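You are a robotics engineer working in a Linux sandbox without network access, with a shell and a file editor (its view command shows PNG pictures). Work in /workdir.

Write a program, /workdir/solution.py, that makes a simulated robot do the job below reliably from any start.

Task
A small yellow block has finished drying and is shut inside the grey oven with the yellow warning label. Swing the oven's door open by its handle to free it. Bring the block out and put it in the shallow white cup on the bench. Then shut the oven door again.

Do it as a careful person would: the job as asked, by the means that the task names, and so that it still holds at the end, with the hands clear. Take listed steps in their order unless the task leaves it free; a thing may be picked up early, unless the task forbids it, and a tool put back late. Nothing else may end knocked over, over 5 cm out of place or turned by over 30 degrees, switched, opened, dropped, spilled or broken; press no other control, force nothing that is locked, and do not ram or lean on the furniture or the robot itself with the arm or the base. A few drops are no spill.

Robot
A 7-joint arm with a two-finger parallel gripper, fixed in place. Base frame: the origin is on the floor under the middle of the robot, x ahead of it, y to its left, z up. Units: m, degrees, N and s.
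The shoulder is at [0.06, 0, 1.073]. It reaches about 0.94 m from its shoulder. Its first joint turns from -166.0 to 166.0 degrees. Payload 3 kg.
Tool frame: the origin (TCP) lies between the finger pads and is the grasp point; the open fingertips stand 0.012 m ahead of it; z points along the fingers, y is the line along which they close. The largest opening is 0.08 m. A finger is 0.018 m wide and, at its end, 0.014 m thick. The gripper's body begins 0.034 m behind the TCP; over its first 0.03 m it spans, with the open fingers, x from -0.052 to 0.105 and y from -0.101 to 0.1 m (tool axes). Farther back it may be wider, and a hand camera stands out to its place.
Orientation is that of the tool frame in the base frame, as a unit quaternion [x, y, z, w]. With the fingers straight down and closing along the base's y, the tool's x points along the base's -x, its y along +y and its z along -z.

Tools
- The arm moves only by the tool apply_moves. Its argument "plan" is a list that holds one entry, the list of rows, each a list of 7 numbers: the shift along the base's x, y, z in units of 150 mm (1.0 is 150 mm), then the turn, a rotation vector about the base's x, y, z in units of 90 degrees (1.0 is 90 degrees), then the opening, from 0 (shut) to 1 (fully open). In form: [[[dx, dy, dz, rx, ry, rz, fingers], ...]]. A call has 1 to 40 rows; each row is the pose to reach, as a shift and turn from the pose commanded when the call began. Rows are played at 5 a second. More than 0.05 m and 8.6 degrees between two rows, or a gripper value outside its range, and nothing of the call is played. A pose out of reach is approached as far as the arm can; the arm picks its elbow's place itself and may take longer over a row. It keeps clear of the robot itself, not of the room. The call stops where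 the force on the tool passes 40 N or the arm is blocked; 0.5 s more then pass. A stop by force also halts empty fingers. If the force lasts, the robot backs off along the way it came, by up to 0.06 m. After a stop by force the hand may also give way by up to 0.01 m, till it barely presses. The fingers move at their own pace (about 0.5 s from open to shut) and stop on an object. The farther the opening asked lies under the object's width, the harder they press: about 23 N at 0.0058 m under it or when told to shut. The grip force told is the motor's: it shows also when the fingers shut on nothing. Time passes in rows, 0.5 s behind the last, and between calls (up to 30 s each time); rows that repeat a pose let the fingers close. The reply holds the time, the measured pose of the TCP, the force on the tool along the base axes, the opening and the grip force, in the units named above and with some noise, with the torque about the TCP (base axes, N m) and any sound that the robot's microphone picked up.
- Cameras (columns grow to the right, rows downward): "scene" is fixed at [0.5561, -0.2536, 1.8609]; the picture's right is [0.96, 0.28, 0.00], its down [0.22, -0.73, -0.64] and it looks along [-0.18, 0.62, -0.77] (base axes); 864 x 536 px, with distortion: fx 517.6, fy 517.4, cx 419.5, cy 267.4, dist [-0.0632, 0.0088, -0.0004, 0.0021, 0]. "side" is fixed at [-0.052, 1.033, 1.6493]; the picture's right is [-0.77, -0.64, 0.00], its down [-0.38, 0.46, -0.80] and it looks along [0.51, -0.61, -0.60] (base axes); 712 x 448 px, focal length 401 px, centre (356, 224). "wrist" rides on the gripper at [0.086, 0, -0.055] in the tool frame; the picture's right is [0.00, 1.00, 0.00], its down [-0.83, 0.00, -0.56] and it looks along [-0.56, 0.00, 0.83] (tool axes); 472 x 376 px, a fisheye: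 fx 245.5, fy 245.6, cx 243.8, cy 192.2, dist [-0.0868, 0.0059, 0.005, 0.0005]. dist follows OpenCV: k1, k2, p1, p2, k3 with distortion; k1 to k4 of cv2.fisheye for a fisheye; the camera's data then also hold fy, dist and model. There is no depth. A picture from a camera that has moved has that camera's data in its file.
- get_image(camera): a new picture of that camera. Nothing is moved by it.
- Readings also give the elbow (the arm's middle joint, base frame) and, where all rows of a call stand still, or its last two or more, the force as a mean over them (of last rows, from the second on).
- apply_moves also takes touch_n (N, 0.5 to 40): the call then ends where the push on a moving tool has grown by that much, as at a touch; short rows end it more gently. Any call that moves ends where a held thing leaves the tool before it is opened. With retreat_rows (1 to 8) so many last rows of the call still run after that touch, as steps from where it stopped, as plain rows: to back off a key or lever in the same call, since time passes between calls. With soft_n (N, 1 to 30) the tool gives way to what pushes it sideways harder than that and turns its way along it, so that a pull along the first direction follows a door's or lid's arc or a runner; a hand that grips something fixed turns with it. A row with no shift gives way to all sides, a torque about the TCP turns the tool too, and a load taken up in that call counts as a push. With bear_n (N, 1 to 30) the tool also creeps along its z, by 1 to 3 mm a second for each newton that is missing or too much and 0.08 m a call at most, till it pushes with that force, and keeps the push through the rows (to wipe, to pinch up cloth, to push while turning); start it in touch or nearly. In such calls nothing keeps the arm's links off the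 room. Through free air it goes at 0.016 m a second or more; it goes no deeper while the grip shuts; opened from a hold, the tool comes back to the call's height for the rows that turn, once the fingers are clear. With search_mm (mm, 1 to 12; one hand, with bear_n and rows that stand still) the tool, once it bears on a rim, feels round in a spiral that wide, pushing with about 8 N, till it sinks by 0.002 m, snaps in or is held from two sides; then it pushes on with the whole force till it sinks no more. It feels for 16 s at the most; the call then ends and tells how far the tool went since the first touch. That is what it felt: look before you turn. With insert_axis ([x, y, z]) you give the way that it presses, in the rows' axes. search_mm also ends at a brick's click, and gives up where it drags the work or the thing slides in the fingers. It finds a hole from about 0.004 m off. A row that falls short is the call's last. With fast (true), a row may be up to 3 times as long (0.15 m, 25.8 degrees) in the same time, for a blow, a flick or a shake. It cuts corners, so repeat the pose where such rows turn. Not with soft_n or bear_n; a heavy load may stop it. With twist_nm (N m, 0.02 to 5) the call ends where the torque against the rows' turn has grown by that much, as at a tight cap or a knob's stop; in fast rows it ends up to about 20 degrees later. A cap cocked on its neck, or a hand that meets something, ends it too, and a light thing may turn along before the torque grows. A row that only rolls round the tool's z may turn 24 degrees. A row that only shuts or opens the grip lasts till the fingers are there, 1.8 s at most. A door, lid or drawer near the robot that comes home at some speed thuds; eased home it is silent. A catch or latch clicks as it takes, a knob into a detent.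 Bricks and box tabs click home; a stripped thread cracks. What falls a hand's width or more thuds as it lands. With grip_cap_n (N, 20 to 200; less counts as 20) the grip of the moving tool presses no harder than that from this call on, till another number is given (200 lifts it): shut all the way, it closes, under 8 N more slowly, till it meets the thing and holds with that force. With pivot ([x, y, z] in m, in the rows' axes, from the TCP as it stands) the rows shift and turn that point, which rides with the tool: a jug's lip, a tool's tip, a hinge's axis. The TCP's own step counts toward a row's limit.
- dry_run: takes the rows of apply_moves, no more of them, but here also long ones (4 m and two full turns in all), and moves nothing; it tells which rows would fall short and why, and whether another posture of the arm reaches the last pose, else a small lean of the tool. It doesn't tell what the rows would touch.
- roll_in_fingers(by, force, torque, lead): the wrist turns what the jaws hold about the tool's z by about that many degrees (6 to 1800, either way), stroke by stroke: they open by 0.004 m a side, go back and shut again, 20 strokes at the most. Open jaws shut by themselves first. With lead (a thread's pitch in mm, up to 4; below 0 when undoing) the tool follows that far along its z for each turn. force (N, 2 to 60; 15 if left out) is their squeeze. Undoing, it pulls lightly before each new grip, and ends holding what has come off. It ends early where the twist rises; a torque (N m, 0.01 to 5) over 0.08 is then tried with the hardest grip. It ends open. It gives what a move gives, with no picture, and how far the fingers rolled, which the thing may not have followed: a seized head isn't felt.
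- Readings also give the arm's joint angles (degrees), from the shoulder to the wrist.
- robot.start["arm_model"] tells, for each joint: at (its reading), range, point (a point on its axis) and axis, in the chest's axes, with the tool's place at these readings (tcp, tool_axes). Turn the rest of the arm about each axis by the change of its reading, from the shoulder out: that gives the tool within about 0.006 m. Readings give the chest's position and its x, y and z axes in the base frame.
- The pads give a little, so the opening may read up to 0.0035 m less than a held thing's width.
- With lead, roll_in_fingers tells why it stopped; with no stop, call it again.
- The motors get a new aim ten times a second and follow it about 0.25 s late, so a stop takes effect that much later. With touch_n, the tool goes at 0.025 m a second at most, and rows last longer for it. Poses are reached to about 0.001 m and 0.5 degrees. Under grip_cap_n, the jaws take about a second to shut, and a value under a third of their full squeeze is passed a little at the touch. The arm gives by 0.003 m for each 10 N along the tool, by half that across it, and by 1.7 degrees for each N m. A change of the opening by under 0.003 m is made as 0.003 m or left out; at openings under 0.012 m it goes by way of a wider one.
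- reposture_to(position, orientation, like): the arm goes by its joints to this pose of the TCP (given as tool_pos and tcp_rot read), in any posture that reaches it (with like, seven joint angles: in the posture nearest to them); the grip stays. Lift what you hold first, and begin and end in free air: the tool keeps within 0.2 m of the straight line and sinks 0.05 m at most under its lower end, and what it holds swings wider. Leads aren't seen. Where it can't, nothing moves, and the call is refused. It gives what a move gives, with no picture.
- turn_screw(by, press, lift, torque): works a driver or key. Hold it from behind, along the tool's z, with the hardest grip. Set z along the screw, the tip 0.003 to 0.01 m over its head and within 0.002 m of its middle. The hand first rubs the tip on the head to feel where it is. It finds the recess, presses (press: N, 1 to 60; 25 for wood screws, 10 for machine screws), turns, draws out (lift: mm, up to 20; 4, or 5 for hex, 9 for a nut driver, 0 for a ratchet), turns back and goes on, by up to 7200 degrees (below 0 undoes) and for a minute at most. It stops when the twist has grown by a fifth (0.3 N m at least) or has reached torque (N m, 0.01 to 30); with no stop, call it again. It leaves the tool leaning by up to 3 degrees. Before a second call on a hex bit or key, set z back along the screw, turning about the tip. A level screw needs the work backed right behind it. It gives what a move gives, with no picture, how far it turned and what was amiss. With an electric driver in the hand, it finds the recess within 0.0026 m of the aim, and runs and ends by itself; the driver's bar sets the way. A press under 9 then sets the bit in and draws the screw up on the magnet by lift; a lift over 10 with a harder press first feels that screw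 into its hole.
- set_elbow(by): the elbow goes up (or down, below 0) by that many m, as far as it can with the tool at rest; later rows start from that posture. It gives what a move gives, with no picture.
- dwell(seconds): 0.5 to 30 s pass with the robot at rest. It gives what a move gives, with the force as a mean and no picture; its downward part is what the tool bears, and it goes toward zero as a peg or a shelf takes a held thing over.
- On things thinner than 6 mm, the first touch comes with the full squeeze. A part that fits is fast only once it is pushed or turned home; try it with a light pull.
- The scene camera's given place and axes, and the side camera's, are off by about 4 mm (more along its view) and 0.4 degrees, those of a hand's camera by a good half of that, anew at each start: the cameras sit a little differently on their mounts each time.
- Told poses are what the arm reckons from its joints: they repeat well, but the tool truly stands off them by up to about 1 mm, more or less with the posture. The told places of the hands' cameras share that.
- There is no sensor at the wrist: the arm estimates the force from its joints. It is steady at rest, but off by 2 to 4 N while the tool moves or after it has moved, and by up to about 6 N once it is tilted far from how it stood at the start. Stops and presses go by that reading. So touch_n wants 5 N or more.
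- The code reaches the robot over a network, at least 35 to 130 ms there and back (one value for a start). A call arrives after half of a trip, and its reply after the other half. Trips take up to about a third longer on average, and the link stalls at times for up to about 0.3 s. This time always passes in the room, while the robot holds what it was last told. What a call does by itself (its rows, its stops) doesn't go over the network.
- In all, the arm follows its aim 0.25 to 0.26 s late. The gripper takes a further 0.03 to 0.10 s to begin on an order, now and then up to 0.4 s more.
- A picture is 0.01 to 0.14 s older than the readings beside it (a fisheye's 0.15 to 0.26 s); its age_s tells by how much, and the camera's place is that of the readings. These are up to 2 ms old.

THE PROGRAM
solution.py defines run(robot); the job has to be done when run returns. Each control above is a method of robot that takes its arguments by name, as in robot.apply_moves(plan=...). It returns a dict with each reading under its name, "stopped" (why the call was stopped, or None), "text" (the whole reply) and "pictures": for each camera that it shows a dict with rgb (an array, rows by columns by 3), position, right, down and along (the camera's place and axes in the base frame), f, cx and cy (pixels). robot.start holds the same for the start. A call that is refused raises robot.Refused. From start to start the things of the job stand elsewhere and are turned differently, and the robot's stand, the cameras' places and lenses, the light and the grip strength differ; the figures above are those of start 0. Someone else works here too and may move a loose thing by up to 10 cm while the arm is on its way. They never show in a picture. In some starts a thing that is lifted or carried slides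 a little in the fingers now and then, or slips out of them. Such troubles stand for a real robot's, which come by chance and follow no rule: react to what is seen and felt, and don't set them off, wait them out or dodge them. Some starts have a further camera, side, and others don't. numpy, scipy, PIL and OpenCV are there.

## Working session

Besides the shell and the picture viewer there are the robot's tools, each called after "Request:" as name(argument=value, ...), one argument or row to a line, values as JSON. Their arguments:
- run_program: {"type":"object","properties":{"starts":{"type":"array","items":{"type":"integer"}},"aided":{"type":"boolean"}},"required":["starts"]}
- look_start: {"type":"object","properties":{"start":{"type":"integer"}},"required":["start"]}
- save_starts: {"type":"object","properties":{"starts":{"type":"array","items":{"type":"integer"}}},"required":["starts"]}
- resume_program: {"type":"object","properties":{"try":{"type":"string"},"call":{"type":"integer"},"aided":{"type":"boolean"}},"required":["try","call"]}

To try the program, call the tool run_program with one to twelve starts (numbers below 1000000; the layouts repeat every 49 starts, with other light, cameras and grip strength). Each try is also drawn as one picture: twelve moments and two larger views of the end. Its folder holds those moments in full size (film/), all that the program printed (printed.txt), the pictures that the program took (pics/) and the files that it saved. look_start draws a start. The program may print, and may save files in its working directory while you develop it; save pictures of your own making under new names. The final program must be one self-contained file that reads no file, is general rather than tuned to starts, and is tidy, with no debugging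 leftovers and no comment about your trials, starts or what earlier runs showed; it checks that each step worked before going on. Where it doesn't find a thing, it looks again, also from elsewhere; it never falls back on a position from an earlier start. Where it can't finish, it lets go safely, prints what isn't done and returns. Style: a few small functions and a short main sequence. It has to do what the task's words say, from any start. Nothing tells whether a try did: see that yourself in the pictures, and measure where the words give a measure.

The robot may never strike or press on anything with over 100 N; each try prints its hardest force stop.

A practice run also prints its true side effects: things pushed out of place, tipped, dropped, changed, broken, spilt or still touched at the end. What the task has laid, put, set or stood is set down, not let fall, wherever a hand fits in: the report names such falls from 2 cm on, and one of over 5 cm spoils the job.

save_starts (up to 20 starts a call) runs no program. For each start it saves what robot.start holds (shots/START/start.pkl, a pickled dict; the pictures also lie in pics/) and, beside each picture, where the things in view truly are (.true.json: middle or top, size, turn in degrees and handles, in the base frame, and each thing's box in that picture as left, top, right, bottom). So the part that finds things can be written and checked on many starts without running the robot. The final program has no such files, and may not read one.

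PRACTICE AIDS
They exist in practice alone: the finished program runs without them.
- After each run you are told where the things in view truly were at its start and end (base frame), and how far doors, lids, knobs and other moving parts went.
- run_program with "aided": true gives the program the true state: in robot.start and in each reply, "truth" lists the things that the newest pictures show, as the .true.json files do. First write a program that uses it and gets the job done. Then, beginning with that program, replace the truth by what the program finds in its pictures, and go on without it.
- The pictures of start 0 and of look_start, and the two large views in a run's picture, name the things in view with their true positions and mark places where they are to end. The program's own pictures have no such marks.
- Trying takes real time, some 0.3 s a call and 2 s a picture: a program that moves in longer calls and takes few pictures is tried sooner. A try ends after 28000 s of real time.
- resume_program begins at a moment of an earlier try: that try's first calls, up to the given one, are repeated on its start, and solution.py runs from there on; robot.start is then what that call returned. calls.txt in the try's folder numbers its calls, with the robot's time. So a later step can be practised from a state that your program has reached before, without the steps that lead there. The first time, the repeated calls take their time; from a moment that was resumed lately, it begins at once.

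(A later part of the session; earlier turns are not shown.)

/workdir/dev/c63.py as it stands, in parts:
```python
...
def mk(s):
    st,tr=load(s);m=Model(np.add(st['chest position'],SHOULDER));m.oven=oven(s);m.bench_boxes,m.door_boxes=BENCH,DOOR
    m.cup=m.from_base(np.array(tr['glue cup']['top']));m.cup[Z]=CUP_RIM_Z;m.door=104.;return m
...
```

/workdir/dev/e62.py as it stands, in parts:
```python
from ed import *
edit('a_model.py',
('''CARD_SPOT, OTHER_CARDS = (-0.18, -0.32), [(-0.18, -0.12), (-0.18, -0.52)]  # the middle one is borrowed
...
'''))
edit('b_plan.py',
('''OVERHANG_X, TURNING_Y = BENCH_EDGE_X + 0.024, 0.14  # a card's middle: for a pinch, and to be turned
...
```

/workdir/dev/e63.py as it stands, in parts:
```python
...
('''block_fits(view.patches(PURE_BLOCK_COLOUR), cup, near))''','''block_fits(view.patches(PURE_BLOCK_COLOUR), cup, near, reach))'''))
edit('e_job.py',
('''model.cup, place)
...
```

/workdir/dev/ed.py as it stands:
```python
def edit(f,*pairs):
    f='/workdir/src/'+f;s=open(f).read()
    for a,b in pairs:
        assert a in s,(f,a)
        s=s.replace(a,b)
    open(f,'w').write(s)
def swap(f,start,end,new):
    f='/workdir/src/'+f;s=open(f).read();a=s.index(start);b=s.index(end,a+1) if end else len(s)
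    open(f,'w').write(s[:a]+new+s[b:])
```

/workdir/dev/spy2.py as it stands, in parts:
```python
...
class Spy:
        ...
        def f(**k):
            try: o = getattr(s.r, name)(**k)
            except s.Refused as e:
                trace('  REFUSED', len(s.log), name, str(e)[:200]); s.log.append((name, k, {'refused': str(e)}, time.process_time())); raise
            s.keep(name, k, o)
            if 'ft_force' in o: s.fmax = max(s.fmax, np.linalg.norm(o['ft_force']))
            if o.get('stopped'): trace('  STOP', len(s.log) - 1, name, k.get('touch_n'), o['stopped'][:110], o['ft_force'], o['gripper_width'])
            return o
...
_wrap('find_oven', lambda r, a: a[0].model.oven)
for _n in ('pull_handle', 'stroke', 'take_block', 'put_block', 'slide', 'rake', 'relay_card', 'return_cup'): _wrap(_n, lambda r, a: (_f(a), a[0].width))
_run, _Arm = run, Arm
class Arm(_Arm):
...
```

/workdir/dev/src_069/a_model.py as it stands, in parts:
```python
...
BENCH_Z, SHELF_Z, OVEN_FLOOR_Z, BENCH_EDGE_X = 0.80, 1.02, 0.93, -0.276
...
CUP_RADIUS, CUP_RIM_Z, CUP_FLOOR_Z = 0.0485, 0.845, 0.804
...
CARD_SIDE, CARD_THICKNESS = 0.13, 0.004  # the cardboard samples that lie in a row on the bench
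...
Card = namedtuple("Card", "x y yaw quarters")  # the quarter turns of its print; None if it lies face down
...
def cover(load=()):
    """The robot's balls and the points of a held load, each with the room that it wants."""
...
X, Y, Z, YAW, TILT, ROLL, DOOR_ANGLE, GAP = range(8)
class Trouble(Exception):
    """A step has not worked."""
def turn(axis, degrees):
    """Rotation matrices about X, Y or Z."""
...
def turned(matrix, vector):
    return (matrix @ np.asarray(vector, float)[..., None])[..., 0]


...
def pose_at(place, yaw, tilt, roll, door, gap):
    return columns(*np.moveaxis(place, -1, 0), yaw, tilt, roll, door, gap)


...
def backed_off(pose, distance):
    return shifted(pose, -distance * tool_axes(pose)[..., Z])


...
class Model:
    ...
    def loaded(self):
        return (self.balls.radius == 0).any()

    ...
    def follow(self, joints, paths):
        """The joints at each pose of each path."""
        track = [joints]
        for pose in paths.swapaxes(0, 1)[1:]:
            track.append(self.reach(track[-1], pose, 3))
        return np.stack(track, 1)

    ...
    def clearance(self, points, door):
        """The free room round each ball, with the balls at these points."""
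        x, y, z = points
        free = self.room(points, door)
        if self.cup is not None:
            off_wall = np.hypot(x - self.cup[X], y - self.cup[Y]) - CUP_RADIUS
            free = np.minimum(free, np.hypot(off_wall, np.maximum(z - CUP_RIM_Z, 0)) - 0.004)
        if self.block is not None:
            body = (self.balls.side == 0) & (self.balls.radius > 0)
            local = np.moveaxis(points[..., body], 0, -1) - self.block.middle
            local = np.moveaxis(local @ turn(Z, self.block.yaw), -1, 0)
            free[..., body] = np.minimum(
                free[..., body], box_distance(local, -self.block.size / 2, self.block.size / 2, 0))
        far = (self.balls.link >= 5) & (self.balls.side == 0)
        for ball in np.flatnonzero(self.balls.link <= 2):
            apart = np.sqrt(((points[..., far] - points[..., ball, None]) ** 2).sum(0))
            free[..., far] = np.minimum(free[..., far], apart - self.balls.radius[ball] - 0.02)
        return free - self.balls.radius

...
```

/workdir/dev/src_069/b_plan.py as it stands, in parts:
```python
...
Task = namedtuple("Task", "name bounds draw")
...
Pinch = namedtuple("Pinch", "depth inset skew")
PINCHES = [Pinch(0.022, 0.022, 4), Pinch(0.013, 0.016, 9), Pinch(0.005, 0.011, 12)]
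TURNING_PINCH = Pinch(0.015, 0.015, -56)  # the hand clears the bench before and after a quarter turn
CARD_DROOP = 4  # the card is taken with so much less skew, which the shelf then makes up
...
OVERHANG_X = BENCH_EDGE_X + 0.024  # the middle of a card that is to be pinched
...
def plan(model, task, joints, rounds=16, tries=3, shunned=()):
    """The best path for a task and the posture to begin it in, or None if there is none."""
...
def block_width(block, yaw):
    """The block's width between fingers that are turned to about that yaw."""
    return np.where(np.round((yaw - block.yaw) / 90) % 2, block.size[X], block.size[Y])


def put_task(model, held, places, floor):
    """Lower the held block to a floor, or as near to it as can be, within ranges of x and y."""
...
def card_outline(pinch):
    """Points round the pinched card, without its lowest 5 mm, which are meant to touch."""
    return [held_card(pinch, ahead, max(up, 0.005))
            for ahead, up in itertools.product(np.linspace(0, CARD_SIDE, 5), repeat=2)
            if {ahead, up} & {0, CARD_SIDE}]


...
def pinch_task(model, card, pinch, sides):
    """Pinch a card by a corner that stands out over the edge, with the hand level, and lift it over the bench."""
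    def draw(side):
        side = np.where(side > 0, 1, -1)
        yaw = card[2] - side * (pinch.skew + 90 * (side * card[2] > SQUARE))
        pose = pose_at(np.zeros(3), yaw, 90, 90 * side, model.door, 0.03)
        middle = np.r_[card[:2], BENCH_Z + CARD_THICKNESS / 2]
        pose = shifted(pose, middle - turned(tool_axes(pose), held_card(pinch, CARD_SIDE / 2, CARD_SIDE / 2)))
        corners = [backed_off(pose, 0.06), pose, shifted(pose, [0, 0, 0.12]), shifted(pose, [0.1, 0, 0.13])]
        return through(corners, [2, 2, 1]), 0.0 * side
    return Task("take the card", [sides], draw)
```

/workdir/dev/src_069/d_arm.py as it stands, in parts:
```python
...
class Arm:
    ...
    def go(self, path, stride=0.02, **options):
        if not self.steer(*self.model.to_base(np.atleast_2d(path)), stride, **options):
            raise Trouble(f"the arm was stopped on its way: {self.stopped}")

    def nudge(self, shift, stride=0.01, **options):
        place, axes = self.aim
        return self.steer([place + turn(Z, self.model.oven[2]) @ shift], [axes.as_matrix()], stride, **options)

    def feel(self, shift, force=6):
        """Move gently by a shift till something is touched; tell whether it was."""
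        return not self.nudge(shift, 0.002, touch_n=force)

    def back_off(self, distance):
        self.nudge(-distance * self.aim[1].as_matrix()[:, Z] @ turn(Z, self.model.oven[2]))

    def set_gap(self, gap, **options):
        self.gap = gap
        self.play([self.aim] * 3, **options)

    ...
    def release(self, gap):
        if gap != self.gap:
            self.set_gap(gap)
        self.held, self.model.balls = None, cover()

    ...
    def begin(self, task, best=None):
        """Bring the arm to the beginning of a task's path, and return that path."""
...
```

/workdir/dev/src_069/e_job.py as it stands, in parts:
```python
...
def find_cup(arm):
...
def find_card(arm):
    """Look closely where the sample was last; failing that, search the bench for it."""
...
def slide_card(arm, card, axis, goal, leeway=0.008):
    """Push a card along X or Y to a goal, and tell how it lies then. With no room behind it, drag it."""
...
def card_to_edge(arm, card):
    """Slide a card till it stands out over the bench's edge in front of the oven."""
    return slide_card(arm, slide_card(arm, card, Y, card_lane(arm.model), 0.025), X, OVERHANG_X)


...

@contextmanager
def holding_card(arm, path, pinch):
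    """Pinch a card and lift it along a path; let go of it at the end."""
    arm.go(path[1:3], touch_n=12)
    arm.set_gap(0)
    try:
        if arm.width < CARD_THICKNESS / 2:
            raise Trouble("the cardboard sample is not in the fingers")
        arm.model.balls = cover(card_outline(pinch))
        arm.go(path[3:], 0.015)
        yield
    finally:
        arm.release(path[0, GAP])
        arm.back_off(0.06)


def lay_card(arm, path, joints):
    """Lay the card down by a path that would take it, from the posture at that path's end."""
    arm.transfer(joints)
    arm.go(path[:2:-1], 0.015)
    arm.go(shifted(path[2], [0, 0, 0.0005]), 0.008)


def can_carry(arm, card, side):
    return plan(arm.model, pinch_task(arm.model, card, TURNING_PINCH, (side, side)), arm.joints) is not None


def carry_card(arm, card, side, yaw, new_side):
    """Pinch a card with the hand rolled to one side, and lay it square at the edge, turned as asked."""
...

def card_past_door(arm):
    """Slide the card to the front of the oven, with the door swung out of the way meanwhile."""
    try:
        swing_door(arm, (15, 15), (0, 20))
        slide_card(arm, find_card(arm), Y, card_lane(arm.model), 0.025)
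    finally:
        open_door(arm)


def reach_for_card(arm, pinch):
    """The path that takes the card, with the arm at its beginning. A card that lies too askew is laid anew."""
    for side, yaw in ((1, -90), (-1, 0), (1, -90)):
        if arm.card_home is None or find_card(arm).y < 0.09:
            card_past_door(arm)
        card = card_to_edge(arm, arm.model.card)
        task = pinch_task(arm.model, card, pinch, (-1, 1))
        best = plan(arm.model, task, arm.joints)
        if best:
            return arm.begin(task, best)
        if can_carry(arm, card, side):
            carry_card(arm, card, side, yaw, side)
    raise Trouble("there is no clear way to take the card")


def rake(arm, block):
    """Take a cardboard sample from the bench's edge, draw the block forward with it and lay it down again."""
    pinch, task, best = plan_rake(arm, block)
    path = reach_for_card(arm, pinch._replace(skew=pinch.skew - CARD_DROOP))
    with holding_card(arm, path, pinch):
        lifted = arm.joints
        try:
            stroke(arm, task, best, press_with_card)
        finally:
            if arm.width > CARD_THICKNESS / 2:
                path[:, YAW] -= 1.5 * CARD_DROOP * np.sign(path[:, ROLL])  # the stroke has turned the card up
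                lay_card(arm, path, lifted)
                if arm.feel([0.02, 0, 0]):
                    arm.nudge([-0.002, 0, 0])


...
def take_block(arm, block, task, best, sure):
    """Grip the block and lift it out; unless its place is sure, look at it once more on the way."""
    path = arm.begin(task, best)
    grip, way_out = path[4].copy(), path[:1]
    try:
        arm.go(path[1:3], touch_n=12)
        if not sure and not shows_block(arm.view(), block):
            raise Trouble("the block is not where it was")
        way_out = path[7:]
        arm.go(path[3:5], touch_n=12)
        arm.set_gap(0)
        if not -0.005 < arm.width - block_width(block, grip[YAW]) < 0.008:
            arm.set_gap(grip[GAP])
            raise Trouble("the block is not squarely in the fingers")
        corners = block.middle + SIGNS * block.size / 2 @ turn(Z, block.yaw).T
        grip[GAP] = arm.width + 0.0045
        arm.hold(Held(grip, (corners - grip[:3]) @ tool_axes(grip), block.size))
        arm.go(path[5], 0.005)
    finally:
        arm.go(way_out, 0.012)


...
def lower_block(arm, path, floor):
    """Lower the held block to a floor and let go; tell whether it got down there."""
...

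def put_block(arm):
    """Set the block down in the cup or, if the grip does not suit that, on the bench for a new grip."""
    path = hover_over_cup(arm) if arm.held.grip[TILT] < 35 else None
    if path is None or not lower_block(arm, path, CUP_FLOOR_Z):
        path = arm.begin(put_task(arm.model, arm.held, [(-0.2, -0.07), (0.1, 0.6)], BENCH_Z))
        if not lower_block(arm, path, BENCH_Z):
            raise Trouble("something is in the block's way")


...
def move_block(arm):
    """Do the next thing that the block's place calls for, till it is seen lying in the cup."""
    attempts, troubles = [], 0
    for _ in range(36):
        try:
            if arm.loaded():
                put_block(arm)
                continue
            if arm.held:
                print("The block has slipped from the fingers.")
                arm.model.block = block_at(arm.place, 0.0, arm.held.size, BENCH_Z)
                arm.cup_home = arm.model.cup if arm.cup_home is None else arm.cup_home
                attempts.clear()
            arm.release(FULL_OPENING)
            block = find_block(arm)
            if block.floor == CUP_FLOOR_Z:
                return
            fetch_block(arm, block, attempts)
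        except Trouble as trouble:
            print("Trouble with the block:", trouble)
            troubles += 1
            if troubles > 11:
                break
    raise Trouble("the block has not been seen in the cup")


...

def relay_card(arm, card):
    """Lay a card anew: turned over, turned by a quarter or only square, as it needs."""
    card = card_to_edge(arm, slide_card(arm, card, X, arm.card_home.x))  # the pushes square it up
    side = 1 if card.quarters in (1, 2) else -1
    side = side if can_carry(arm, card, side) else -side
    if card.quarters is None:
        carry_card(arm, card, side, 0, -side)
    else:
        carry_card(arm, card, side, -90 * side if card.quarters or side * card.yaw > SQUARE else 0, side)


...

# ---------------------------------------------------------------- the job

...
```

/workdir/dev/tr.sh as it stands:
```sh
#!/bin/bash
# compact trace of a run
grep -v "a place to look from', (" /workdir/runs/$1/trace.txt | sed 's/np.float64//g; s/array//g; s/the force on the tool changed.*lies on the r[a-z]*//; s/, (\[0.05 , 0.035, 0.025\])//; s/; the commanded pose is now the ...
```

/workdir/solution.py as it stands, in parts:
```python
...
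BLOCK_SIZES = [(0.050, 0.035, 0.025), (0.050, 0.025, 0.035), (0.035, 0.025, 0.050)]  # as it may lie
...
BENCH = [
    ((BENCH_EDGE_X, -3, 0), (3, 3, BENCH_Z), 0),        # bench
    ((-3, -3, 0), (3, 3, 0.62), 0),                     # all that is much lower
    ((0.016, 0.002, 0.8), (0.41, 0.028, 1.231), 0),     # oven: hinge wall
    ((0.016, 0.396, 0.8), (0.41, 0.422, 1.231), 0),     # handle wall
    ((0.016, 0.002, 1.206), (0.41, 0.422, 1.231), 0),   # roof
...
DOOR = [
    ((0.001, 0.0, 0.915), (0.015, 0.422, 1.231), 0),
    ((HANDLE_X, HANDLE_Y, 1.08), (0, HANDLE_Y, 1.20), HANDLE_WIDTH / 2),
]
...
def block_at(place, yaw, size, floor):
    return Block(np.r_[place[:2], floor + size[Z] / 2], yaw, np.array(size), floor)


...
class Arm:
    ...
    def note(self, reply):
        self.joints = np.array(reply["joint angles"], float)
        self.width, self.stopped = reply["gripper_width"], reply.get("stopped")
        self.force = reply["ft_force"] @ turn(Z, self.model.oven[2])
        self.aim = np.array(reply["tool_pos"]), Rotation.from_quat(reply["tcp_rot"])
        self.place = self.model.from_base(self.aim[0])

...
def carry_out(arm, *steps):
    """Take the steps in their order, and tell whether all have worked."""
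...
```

```bash
cd /workdir/dev; cat > e70.py <<'E'
from ed import *
edit('a_model.py',("""            off_wall = np.hypot(x - self.cup[X], y - self.cup[Y]) - CUP_RADIUS
""","""            off_wall = np.hypot(x - self.cup[X], y - self.cup[Y]) - CUP_RADIUS
            off_wall = off_wall if self.loaded() else np.maximum(off_wall, 0)  # empty fingers stay out of it
"""))
edit('b_plan.py',("TURNING_PINCH = Pinch(0.015, 0.015, -56)  # the hand clears the bench before and after a quarter turn",
 "CORNER_PINCH = Pinch(0.015, 0.015, -56)  # the card stands out ahead of the fingers"),
("""    return Task("take the card", [sides], draw)
""","""    return Task("take the card", [sides], draw)


def swivel_task(model, card, angle):
    \"\"\"Pinch a card by a corner that stands out over the edge, and turn it about its middle by up to an angle.\"\"\"
    def draw(side, corner, skew, share):
        swing = card.yaw + np.copysign(45, corner)[:, None] + angle * share[:, None] * np.linspace(0, 1, 7)
        spots = turned(turn(Z, swing), [-0.07, 0, 0]) + [card.x, card.y, BENCH_Z + CARD_THICKNESS / 2]
        arc = pose_at(spots, swing + skew[:, None], 90, np.copysign(90, side)[:, None], model.door, 0.03)
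        paths = [backed_off(arc[:, :1], 0.06), backed_off(arc[:, :1], 0.03), arc, backed_off(arc[:, -1:], 0.06)]
        return np.concatenate(paths, 1), (1 - share) * abs(angle) / 5 + (skew / 30) ** 2
    return Task("turn the card", [(-1, 1), (-1, 1), (-35, 35), (0.1, 1)], draw)
"""))
swap('e_job.py','@contextmanager','def lay_card','''@contextmanager
def holding_card(arm, path, outline=()):
    """Pinch a card at the third pose of a path, and let go of it at the end."""
    arm.go(path[1:3], touch_n=12)
    arm.set_gap(0)
    try:
        if arm.width < CARD_THICKNESS / 2:
            raise Trouble("the cardboard sample is not in the fingers")
        arm.model.balls = cover(outline)
        yield
    finally:
        arm.release(path[0, GAP])
        arm.back_off(0.06)


''')
swap('e_job.py','def can_carry','def card_past_door','''def swivel_card(arm, card, angle):
    """Turn a card that lies on the bench's edge by as much of an angle as the arm can."""
    path = arm.begin(swivel_task(arm.model, card, np.clip(angle, -90, 90)))
    with holding_card(arm, path):
        arm.go(path[3:-1], 0.006)


''')
edit('e_job.py',
("""A card that lies too askew is laid anew.\"\"\"
    for side, yaw in ((1, -90), (-1, 0), (1, -90)):""","""A card that lies too askew is turned.\"\"\"
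    for _ in range(3):"""),
("""        if can_carry(arm, card, side):
            carry_card(arm, card, side, yaw, side)
""","""        swivel_card(arm, card, -card.yaw)
"""),
("""    with holding_card(arm, path, pinch):
        lifted""","""    with holding_card(arm, path, card_outline(pinch)):
        arm.go(path[3:], 0.015)
        lifted"""),
("if arm.feel([0.02, 0, 0]):","if not arm.nudge([0.02, 0, 0], 0.001, touch_n=6):"),
("block_width(block, grip[YAW]) < 0.008:","block_width(block, grip[YAW]) < 0.003:"),
("""def put_block(arm):
""","""def put_on_bench(arm):
    path = arm.begin(put_task(arm.model, arm.held, [(-0.2, -0.07), (0.1, 0.6)], BENCH_Z))
    if not lower_block(arm, path, BENCH_Z):
        raise Trouble("something is in the block's way")


def put_block(arm):
"""),
("""        path = arm.begin(put_task(arm.model, arm.held, [(-0.2, -0.07), (0.1, 0.6)], BENCH_Z))
        if not lower_block(arm, path, BENCH_Z):
            raise Trouble("something is in the block's way")
""","""        put_on_bench(arm)
"""),
("""        if arm.loaded():
            put_block(arm)
    except (""","""        if arm.loaded():
            put_on_bench(arm)
    except ("""))
swap('e_job.py','def relay_card','# ---------------------------------------------------------------- the job','''def flip_card(arm, card):
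    """Turn a card over, and lay it down with only a corner standing out over the bench's edge."""
    model = arm.model
    for side in (1, -1):
        task = pinch_task(model, card, CORNER_PINCH, (side, side))
        flipped = pinch_task(model, (OVERHANG_X + 0.02, card.y, 45 * side), CORNER_PINCH, (-side, -side))
        take, lay = plan(model, task, arm.joints), plan(model, flipped, arm.joints)
        if take and lay:
            path = arm.begin(task, take)
            with holding_card(arm, path, card_outline(CORNER_PINCH)):
                arm.go(path[3:], 0.015)
                return lay_card(arm, lay.path, model.follow(lay.joints[None], lay.path[None])[0, -1])
    return swivel_card(arm, card, -40 if card.yaw > 0 else 40)


def turn_home(card, home):
    """The turn that would make a card's print read as it did."""
    return (home.yaw - card.yaw - 90 * (card.quarters or 0) + 180) % 360 - 180


def return_card(arm):
    """Push the borrowed sample back to its place; if it has fallen or turned, first lay it right."""
    home = arm.card_home
    for _ in range(12):
        try:
            card = find_card(arm)
            if card.quarters is None:
                flip_card(arm, card_to_edge(arm, card))
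            elif abs(turn_home(card, home)) > 15:
                card = card_to_edge(arm, card)
                swivel_card(arm, card, turn_home(card, home))
            elif np.hypot(card.x - home.x, card.y - home.y) > 0.02:
                slide_card(arm, slide_card(arm, card, X, home.x), Y, home.y)
            else:
                return
        except Trouble as trouble:
            print("Trouble with the cardboard sample:", trouble)
    raise Trouble("it does not lie as it did")


''')
E
python e70.py; sed -i "s/'relay_card'/'swivel_card', 'flip_card'/" spy2.py
cat > c71.py <<'E'
from c63 import *
def job(a):
    s,door=a;m=mk(s);m.door=door;y=min(0.2,m.cup[Y]-0.19)
    out='%d door %d y %.2f\n'%(s,door,y)
    for yaw,ang in ((0,90),(0,-90),(30,-30),(-30,30),(-40,-50),(40,50),(15,-90),(-15,90)):
        r=plan(m,swivel_task(m,Card(OVERHANG_X,y,yaw,0),ang),q0,tries=2)
        out+=' %d%+d:%s'%(yaw,ang,'%.0f(%.1f)'%(r.numbers[3]*ang,r.cost-(1-r.numbers[3])*abs(ang)/5) if r else '--')
    if door==0:
        out+='\n flip lay '
        for sd in (1,-1):
            r=plan(m,pinch_task(m,(OVERHANG_X+0.02,y,45*sd),CORNER_PINCH,(-sd,-sd)),q0,tries=2);out+=' %s'%(r and round(r.cost,1))
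        for yaw in (0,25,-25,44):
            out+=' take%d'%yaw
            for sd in (1,-1):
                r=plan(m,pinch_task(m,(OVERHANG_X,y,yaw),CORNER_PINCH,(sd,sd)),q0,tries=1);out+=' %s'%(r and round(r.cost,1))
    return out
if __name__=='__main__':
  with Pool(2) as p:
    for l in p.map(job,[(s,d) for s in (1,5,11,12,19,25,29,32,37) for d in (0,104)][:]): print(l)
E
time python c71.py
```

```text
1 door 0 y 0.20
 0+90:84(3.6) 0-90:-83(3.5) 30-30:-30(0.5) -30+30:30(0.8) -40-50:-50(1.0) 40+50:50(1.2) 15-90:-22(0.9) -15+90:22(1.0)
 flip lay  0.9 2.2 take0 1.1 0.9 take25 0.8 0.6 take-25 1.0 None take44 1.9 0.9
1 door 104 y 0.20
 0+90:84(3.6) 0-90:-82(3.4) 30-30:-30(0.5) -30+30:30(1.2) -40-50:-50(1.0) 40+50:50(1.3) 15-90:-22(0.9) -15+90:22(1.6)
5 door 0 y 0.20
 0+90:72(2.7) 0-90:-85(3.7) 30-30:-30(0.5) -30+30:30(0.8) -40-50:-50(0.8) 40+50:50(1.2) 15-90:-22(0.9) -15+90:22(1.0)
 flip lay  0.7 1.7 take0 1.1 0.9 take25 0.7 0.5 take-25 1.1 None take44 1.5 0.7
5 door 104 y 0.20
 0+90:73(2.9) 0-90:-85(3.7) 30-30:-30(0.5) -30+30:30(1.1) -40-50:-50(0.8) 40+50:50(1.2) 15-90:-22(0.8) -15+90:22(1.5)
11 door 0 y 0.20
 0+90:72(2.7) 0-90:-85(3.8) 30-30:-30(0.5) -30+30:30(0.8) -40-50:-50(0.8) 40+50:50(1.2) 15-90:-22(0.8) -15+90:22(1.0)
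 flip lay  0.7 1.7 take0 1.1 0.9 take25 0.7 0.5 take-25 1.1 None take44 1.5 0.7
11 door 104 y 0.20
 0+90:72(2.7) 0-90:-85(3.9) 30-30:-30(0.5) -30+30:30(1.1) -40-50:-50(0.8) 40+50:50(1.2) 15-90:-22(0.8) -15+90:23(2.7)
12 door 0 y 0.20
 0+90:70(3.0) 0-90:-85(3.1) 30-30:-30(0.6) -30+30:30(1.3) -40-50:-50(1.2) 40+50:50(1.2) 15-90:-22(0.9) -15+90:23(1.2)
 flip lay  1.1 2.0 take0 1.1 0.8 take25 1.0 0.6 take-25 1.2 3.5 take44 2.0 1.3
12 door 104 y 0.20
 0+90:87(3.3) 0-90:-85(3.2) 30-30:-30(0.6) -30+30:30(1.2) -40-50:-50(1.2) 40+50:50(1.5) 15-90:-22(0.9) -15+90:23(1.9)
19 door 0 y 0.20
 0+90:84(3.6) 0-90:-83(3.5) 30-30:-30(0.5) -30+30:30(0.8) -40-50:-50(1.0) 40+50:50(1.3) 15-90:-22(0.9) -15+90:22(1.0)
 flip lay  0.9 2.2 take0 1.1 0.9 take25 0.8 0.6 take-25 1.0 None take44 1.9 0.9
19 door 104 y 0.20
 0+90:84(3.7) 0-90:-83(3.5) 30-30:-30(0.5) -30+30:30(1.2) -40-50:-50(1.0) 40+50:50(1.3) 15-90:-22(0.9) -15+90:23(2.9)
25 door 0 y 0.20
 0+90:80(3.4) 0-90:-81(3.6) 30-30:-30(0.6) -30+30:30(0.8) -40-50:-50(1.3) 40+50:50(1.2) 15-90:-22(0.9) -15+90:22(1.0)
 flip lay  1.1 2.3 take0 1.0 0.9 take25 0.9 0.7 take-25 0.9 2.0 take44 2.3 1.2
25 door 104 y 0.20
 0+90:80(3.8) 0-90:-81(3.5) 30-30:-30(0.6) -30+30:30(1.3) -40-50:-50(1.3) 40+50:50(1.5) 15-90:-22(0.9) -15+90:22(1.7)
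29 door 0 y 0.20
 0+90:78(3.1) 0-90:-88(4.0) 30-30:-30(0.7) -30+30:30(1.0) -40-50:-50(1.8) 40+50:50(1.5) 15-90:-22(0.9) -15+90:22(1.0)
 flip lay  1.7 1.7 take0 1.0 0.9 take25 1.0 0.9 take-25 1.2 1.8 take44 2.3 2.1
29 door 104 y 0.20
 0+90:78(3.2) 0-90:-79(3.3) 30-30:-30(0.7) -30+30:30(1.5) -40-50:-50(1.5) 40+50:50(1.5) 15-90:-22(0.9) -15+90:22(1.9)
32 door 0 y 0.20
 0+90:87(3.4) 0-90:-85(3.1) 30-30:-30(0.6) -30+30:30(1.2) -40-50:-50(1.2) 40+50:50(1.2) 15-90:-22(0.9) -15+90:23(1.2)
 flip lay  1.1 2.0 take0 1.1 0.8 take25 1.0 0.6 take-25 1.2 3.5 take44 2.0 1.3
32 door 104 y 0.20
 0+90:87(3.4) 0-90:-86(3.3) 30-30:-30(0.6) -30+30:30(1.2) -40-50:-50(1.2) 40+50:50(1.2) 15-90:-22(0.9) -15+90:22(2.2)
37 door 0 y 0.20
 0+90:81(3.6) 0-90:-82(3.8) 30-30:-30(0.6) -30+30:30(0.8) -40-50:-50(1.3) 40+50:50(1.2) 15-90:-22(0.9) -15+90:22(1.0)
 flip lay  1.1 2.3 take0 1.0 0.9 take25 0.9 0.7 take-25 0.9 2.0 take44 2.3 1.2
37 door 104 y 0.20
 0+90:63(2.6) 0-90:-81(3.5) 30-30:-30(0.6) -30+30:30(1.4) -40-50:-50(1.3) 40+50:50(1.5) 15-90:-22(0.9) -15+90:22(1.7)
real	2m5.105s
user	3m58.005s
sys	0m1.682s
```

```bash
cd /workdir/dev; python - <<'E'
from ed import *
edit('b_plan.py',("abs(angle) / 5 +","abs(angle) / 15 +"))
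edit('e_job.py',("arm.go(path[3:-1], 0.006)","arm.go(path[3:-1], 0.006, touch_n=12)"))
E
./tr.sh 069_start1030 200 | grep "find_oven\|spot_cup\|spot_door\|pull_handle" | cut -c1-120
OV=$(grep -o "find_oven \[.*\]" ../runs/069_start1030/trace.txt | sed 's/find_oven \[ *//; s/ *\]//; s/  */, /g'); echo $OV
cat > x70.py <<E

def experiment(robot):
    arm = Arm(robot); m = arm.model
    m.oven, m.bench_boxes, m.door_boxes = np.array([$OV]), BENCH, DOOR
    arm.note(robot.start)
    find_cup(arm)
    arm.card_home = Card(-0.175, -0.123, 0.1, 0); m.card = (-0.25, 0.2)
    card = find_card(arm)
    for k in range(2):
        card = card_to_edge(arm, card)
        swivel_card(arm, card, turn_home(card, arm.card_home) if k == 0 else 90)
        card = find_card(arm)
    flip_card(arm, card_to_edge(arm, card))
    return_card(arm)
E
cd ..; cat src/*.py dev/spy2.py dev/x70.py > solution.py
```

```text
4 spot_door ((-5.8), (([ 0.011,  0.006, -0.726]), (0.12850935357973886)), 'believed 0.0') 0.1s
8 spot_door ((-2.6), (([0.015, 0.006, 0.652]), (0.09703336472787308)), 'believed 0.0') 0.1s
8 find_oven [ 0.864 -0.061 -0.035] 4.3s
12 spot_cup [-0.06   0.516  0.845] 0.1s
29 pull_handle ('Fmax 6', 0.0398) 5.2s
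34 spot_door ((105.0), (([ -0.   ,   0.   , 104.668]), (0.08967177299786702)), 'believed 105.0') 0.1s
67 pull_handle ('Fmax 5', 0.0398) 5.6s
72 spot_door ((16.2), (([-0.002,  0.001, 14.651]), (0.12087870387341867)), 'believed 15.0') 0.0s
119 pull_handle ('Fmax 3', 0.04) 5.2s
124 spot_door ((105.0), (([  0.   ,   0.001, 104.89 ]), (0.10038977424327081)), 'believed 105.0') 0.1s
264 spot_cup [-0.06   0.512  0.845] 0.0s
279 spot_cup None 0.0s
294 spot_cup None 0.0s
309 spot_cup [-0.06   0.512  0.845] 0.0s
324 spot_cup [-0.058  0.513  0.845] 0.0s
333 spot_cup [-0.06   0.513  0.845] 0.0s
353 pull_handle ('Fmax 7', 0.0398) 3.9s
358 spot_door ((0.8), (([-0.001,  0.   , -0.553]), (0.1535299828580874)), 'believed 0.0') 0.1s
0.864, -0.061, -0.035
```

Request:
resume_program(
  try="069_start1030",
  call=362,
)

```text
start 1030: the program ran to its end; ended at 1155 s after 186 calls; force stops 0; side effects: none; picture: runs/070_start1030/film.png
truly, at the start (base frame, m): drying oven door middle [0.869, 0.152, 1.073], turned to 0.0 degrees (shut 0.0, open 110.0); glue cup top [0.802, 0.45, 0.804], turned 108.0 degrees
truly, at the end (base frame, m): drying oven door middle [0.869, 0.152, 1.073], turned to -0.0 degrees (shut 0.0, open 110.0); glue block middle [0.805, 0.451, 0.816], turned 27.0 degrees; glue cup top [0.802, 0.45, 0.804], turned 108.0 degrees; board sample middle [0.692, -0.184, 0.802], turned -90.0 degrees; board sample middle [0.688, -0.38, 0.802], turned -90.0 degrees; pressure gauge needle middle [0.826, -0.365, 0.875], turned to -0.0 degrees (shut 0.0, open 270.0); pump button middle [0.844, -0.48, 0.895], slid to -0.0 (shut 0.0, open 0.003); gauge zero button middle [0.844, -0.54, 0.895], slid to -0.0 (shut 0.0, open 0.003); board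 sample middle [0.688, -0.58, 0.802], turned -90.0 degrees; board strength tester power switch middle [0.843, -0.605, 0.894], turned to -12.0 degrees (shut -12.0, open 12.0)
truly, parts that move: drying oven door turns from 0 (shut) to 110 (open) degrees: 0 at the start, 0 to 105.5 on the way, -0 at the end; small made-up carton front flap turns from 0 (shut) to 150 (open) degrees: 100 at the start, 100 to 100 on the way, 100 at the end; drying oven power switch turns from -12 (shut) to 12 (open) degrees: -12 at the start, -12 to -12 on the way, -12 at the end; sample balance side door slides from 0 (shut) to 108 (open) mm: 0 at the start, 0 to 0 on the way, 0 at the end; sample balance tare button slides from 0 (shut) to 2 (open) mm: -0 at the start, -0 to -0 on the way, -0 at the end; sample clamp lever turns from 0 (shut) to 80 (open) degrees: 0 at the start, 0 to 0 on the way, 0 at the end; small made-up carton left flap turns from 0 (shut) to 150 (open) degrees: 100 at the start, 100 to 100 on the way, 100 at the end; drying oven wall switch turns from -12 (shut) to 12 (open) degrees: 12 at the start, 12 to 12 on the way, 12 at the end
```

```bash
cd /workdir/dev; ./tr.sh 070_start1030 200 | grep -v "slide a thing\|STOP.* 5 stopped" | sed 's/\(\.[0-9]\{3\}\)[0-9]*/\1/g' | cut -c1-150; cat ../runs/070_start1030/printed.txt
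```

```text
4 spot_cup [-0.06   0.514  0.845] 0.1s
8 spot_card Card(x=(-0.249), y=(0.204), yaw=(-37.792), quarters=np.int64(1)) 0.1s
8 plan ('turn the card', ((1.3), [-0.961, 0.913, -7.184, 1.0], [49, 37, -11, 154, -140, 94, 102])) 1.3s
20 swivel_card ('Fmax 3', 0.029) 3.2s
25 spot_card Card(x=(-0.251), y=(0.201), yaw=(0.069), quarters=np.int64(0)) 0.1s
25 plan ('turn the card', ((3.4), [-0.842, -0.694, -9.255, 0.609], [47, 50, 3, 110, -78, 97, 71])) 1.4s
34 swivel_card ('Fmax 3', 0.029) 3.1s
42 spot_card Card(x=(-0.253), y=(0.199), yaw=(-35.461), quarters=np.int64(1)) 0.1s
42 plan ('take the card', ((1.5), [1.0], [-80, 75, 47, 152, 127, 61, -142])) 0.9s
42 plan ('take the card', ((0.8), [-1.0], [47, 37, -6, 147, -127, 89, 95])) 1.0s
66 flip_card ('Fmax 3', 0.029) 6.6s
74 spot_card Card(x=(-0.233), y=(0.194), yaw=(44.828), quarters=None) 0.1s
82 slide ('Fmax 2', 0.060) 1.8s
87 spot_card Card(x=(-0.252), y=(0.194), yaw=(44.636), quarters=None) 0.0s
87 plan ('take the card', ((2.1), [1.0], [115, 81, -48, 151, -126, 57, -33])) 0.9s
87 plan ('take the card', ((0.9), [-1.0], [44, 37, -5, 148, -129, 90, 95])) 0.9s
105 flip_card ('Fmax 5', 0.029) 6.3s
113 spot_card Card(x=(-0.228), y=(0.191), yaw=(-44.719), quarters=np.int64(1)) 0.1s
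121 slide ('Fmax 3', 0.059) 1.6s
126 spot_card Card(x=(-0.252), y=(0.189), yaw=(-44.786), quarters=np.int64(1)) 0.0s
126 plan ('turn the card', ((0.8), [-0.346, 0.641, -6.102, 1.0], [43, 36, -4, 153, -135, 95, 98])) 1.3s
138 swivel_card ('Fmax 4', 0.029) 3.0s
143 spot_card Card(x=(-0.250), y=(0.188), yaw=(-0.866), quarters=np.int64(0)) 0.1s
151 slide ('Fmax 2', 0.060) 1.8s
156 spot_card Card(x=(-0.175), y=(0.188), yaw=(-0.247), quarters=np.int64(0)) 0.0s
164 slide ('Fmax 2', 0.060) 1.6s
169 spot_card Card(x=(-0.173), y=(0.006), yaw=(0.039), quarters=np.int64(0)) 0.0s
177 slide ('Fmax 2', 0.060) 1.8s
182 spot_card Card(x=(-0.173), y=(-0.122), yaw=(-0.097), quarters=np.int64(0)) 0.1s
186 spot_card Card(x=(-0.173), y=(-0.122), yaw=(0.106), quarters=np.int64(0)) 0.1s
cpu 63 calls 187
```

```bash
cd /workdir/dev; ./tr.sh 069_start1089 200 | grep "find_oven\|spot_door\|spot_card" | cut -c1-120 | head -12
OV=$(grep -o "find_oven \[.*\]" ../runs/069_start1089/trace.txt | sed 's/find_oven \[ *//; s/ *\]//; s/  */, /g'); echo $OV
cat > x71.py <<E

def experiment(robot):
    arm = Arm(robot); m = arm.model
    m.oven, m.bench_boxes, m.door_boxes = np.array([$OV]), BENCH, DOOR
    m.door = 105.0
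    arm.note(robot.start)
    find_cup(arm)
    arm.card_home = Card(-0.175, -0.123, 0.1, 0); m.card = (-0.25, 0.2)
    m.block = block_at(np.array([-0.111, 0.368]), 13, BLOCK_SIZES[0], BENCH_Z)
    carry_out(arm, ("block", move_block), ("door", shut_door), ("card", return_card))
E
cd ..; cat src/*.py dev/spy2.py dev/x71.py > solution.py
```

```text
4 spot_door ((-2.6), (([ 0.009, -0.007, -0.298]), (0.06603176025940428)), 'believed 0.0') 0.1s
8 spot_door ((-3.2), (([ 0.004, -0.006, -0.885]), (0.10181223018400999)), 'believed 0.0') 0.1s
8 find_oven [ 0.862 -0.009 -0.126] 4.2s
34 spot_door ((105.6), (([ -0.001,  -0.002, 105.447]), (0.1202505728601269)), 'believed 105.0') 0.1s
70 spot_door ((14.8), (([ 0.001,  0.001, 15.352]), (0.07934885323745199)), 'believed 15.0') 0.1s
74 spot_card Card(x=(-0.1736121747468318), y=(-0.12222843864364803), yaw=(-0.007781689203838482), quarters=np.int64(0)) 
88 spot_card Card(x=(-0.17043211100670422), y=(0.059027542928097254), yaw=(0.2679903524546532), quarters=np.int64(0)) 0.
101 spot_card Card(x=(-0.1669820207472867), y=(0.19955519952711614), yaw=(0.09498295991325278), quarters=np.int64(0)) 0.
123 spot_door ((104.8), (([ -0.001,  -0.001, 104.877]), (0.0887770010842497)), 'believed 105.0') 0.1s
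136 spot_card Card(x=(-0.2559115425403208), y=(0.1991582450132906), yaw=(0.2248592328451906), quarters=np.int64(0)) 0.0s
538 spot_card Card(x=(-0.24635748246379593), y=(0.20390102694476006), yaw=(3.1793742318264364), quarters=np.int64(0)) 0.
542 spot_card Card(x=(-0.24636095535253602), y=(0.20371062907678186), yaw=(3.1813241392745724), quarters=np.int64(0)) 0.
0.862, -0.009, -0.126
```

Request:
resume_program(
  try="069_start1089",
  call=208,
)

```text
start 1089: the program ran to its end; ended at 676 s after 104 calls; force stops 0; side effects: none; picture: runs/071_start1089/film.png
truly, at the start (base frame, m): drying oven door middle [0.869, 0.202, 1.073], turned to 0.0 degrees (shut 0.0, open 110.0); glue cup top [0.74, 0.425, 0.804], turned -79.0 degrees
truly, at the end (base frame, m): drying oven door middle [0.869, 0.202, 1.073], turned to -0.0 degrees (shut 0.0, open 110.0); glue block middle [0.741, 0.422, 0.816], turned 7.0 degrees; glue cup top [0.741, 0.425, 0.804], turned -79.0 degrees; board sample middle [0.688, -0.132, 0.802], turned -91.0 degrees; board sample middle [0.688, -0.33, 0.802], turned -90.0 degrees; pressure gauge needle middle [0.826, -0.315, 0.875], turned to -0.0 degrees (shut 0.0, open 270.0); pump button middle [0.844, -0.43, 0.895], slid to -0.0 (shut 0.0, open 0.003); gauge zero button middle [0.844, -0.49, 0.895], slid to -0.0 (shut 0.0, open 0.003); board sample middle [0.688, -0.53, 0.802], turned -90.0 degrees
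truly, parts that move: drying oven door turns from 0 (shut) to 110 (open) degrees: 0 at the start, 0 to 104.8 on the way, -0 at the end; drying oven power switch turns from -12 (shut) to 12 (open) degrees: -12 at the start, -12 to -12 on the way, -12 at the end; small made-up carton front flap turns from 0 (shut) to 150 (open) degrees: 100 at the start, 100 to 100 on the way, 100 at the end; sample balance side door slides from 0 (shut) to 108 (open) mm: 0 at the start, 0 to 0 on the way, 0 at the end; sample balance tare button slides from 0 (shut) to 2 (open) mm: -0 at the start, -0 to -0 on the way, -0 at the end; pressure gauge needle turns from 0 (shut) to 270 (open) degrees: -0 at the start, -0 to -0 on the way, -0 at the end; sample clamp lever turns from 0 (shut) to 80 (open) degrees: 0 at the start, 0 to 0 on the way, 0 at the end; pump button slides from 0 (shut) to 3 (open) mm: -0 at the start, -0 to -0 on the way, -0 at the end
```

```bash
cd /workdir; cat src/*.py dev/spy2.py > solution.py
```

```text
(no output)
```

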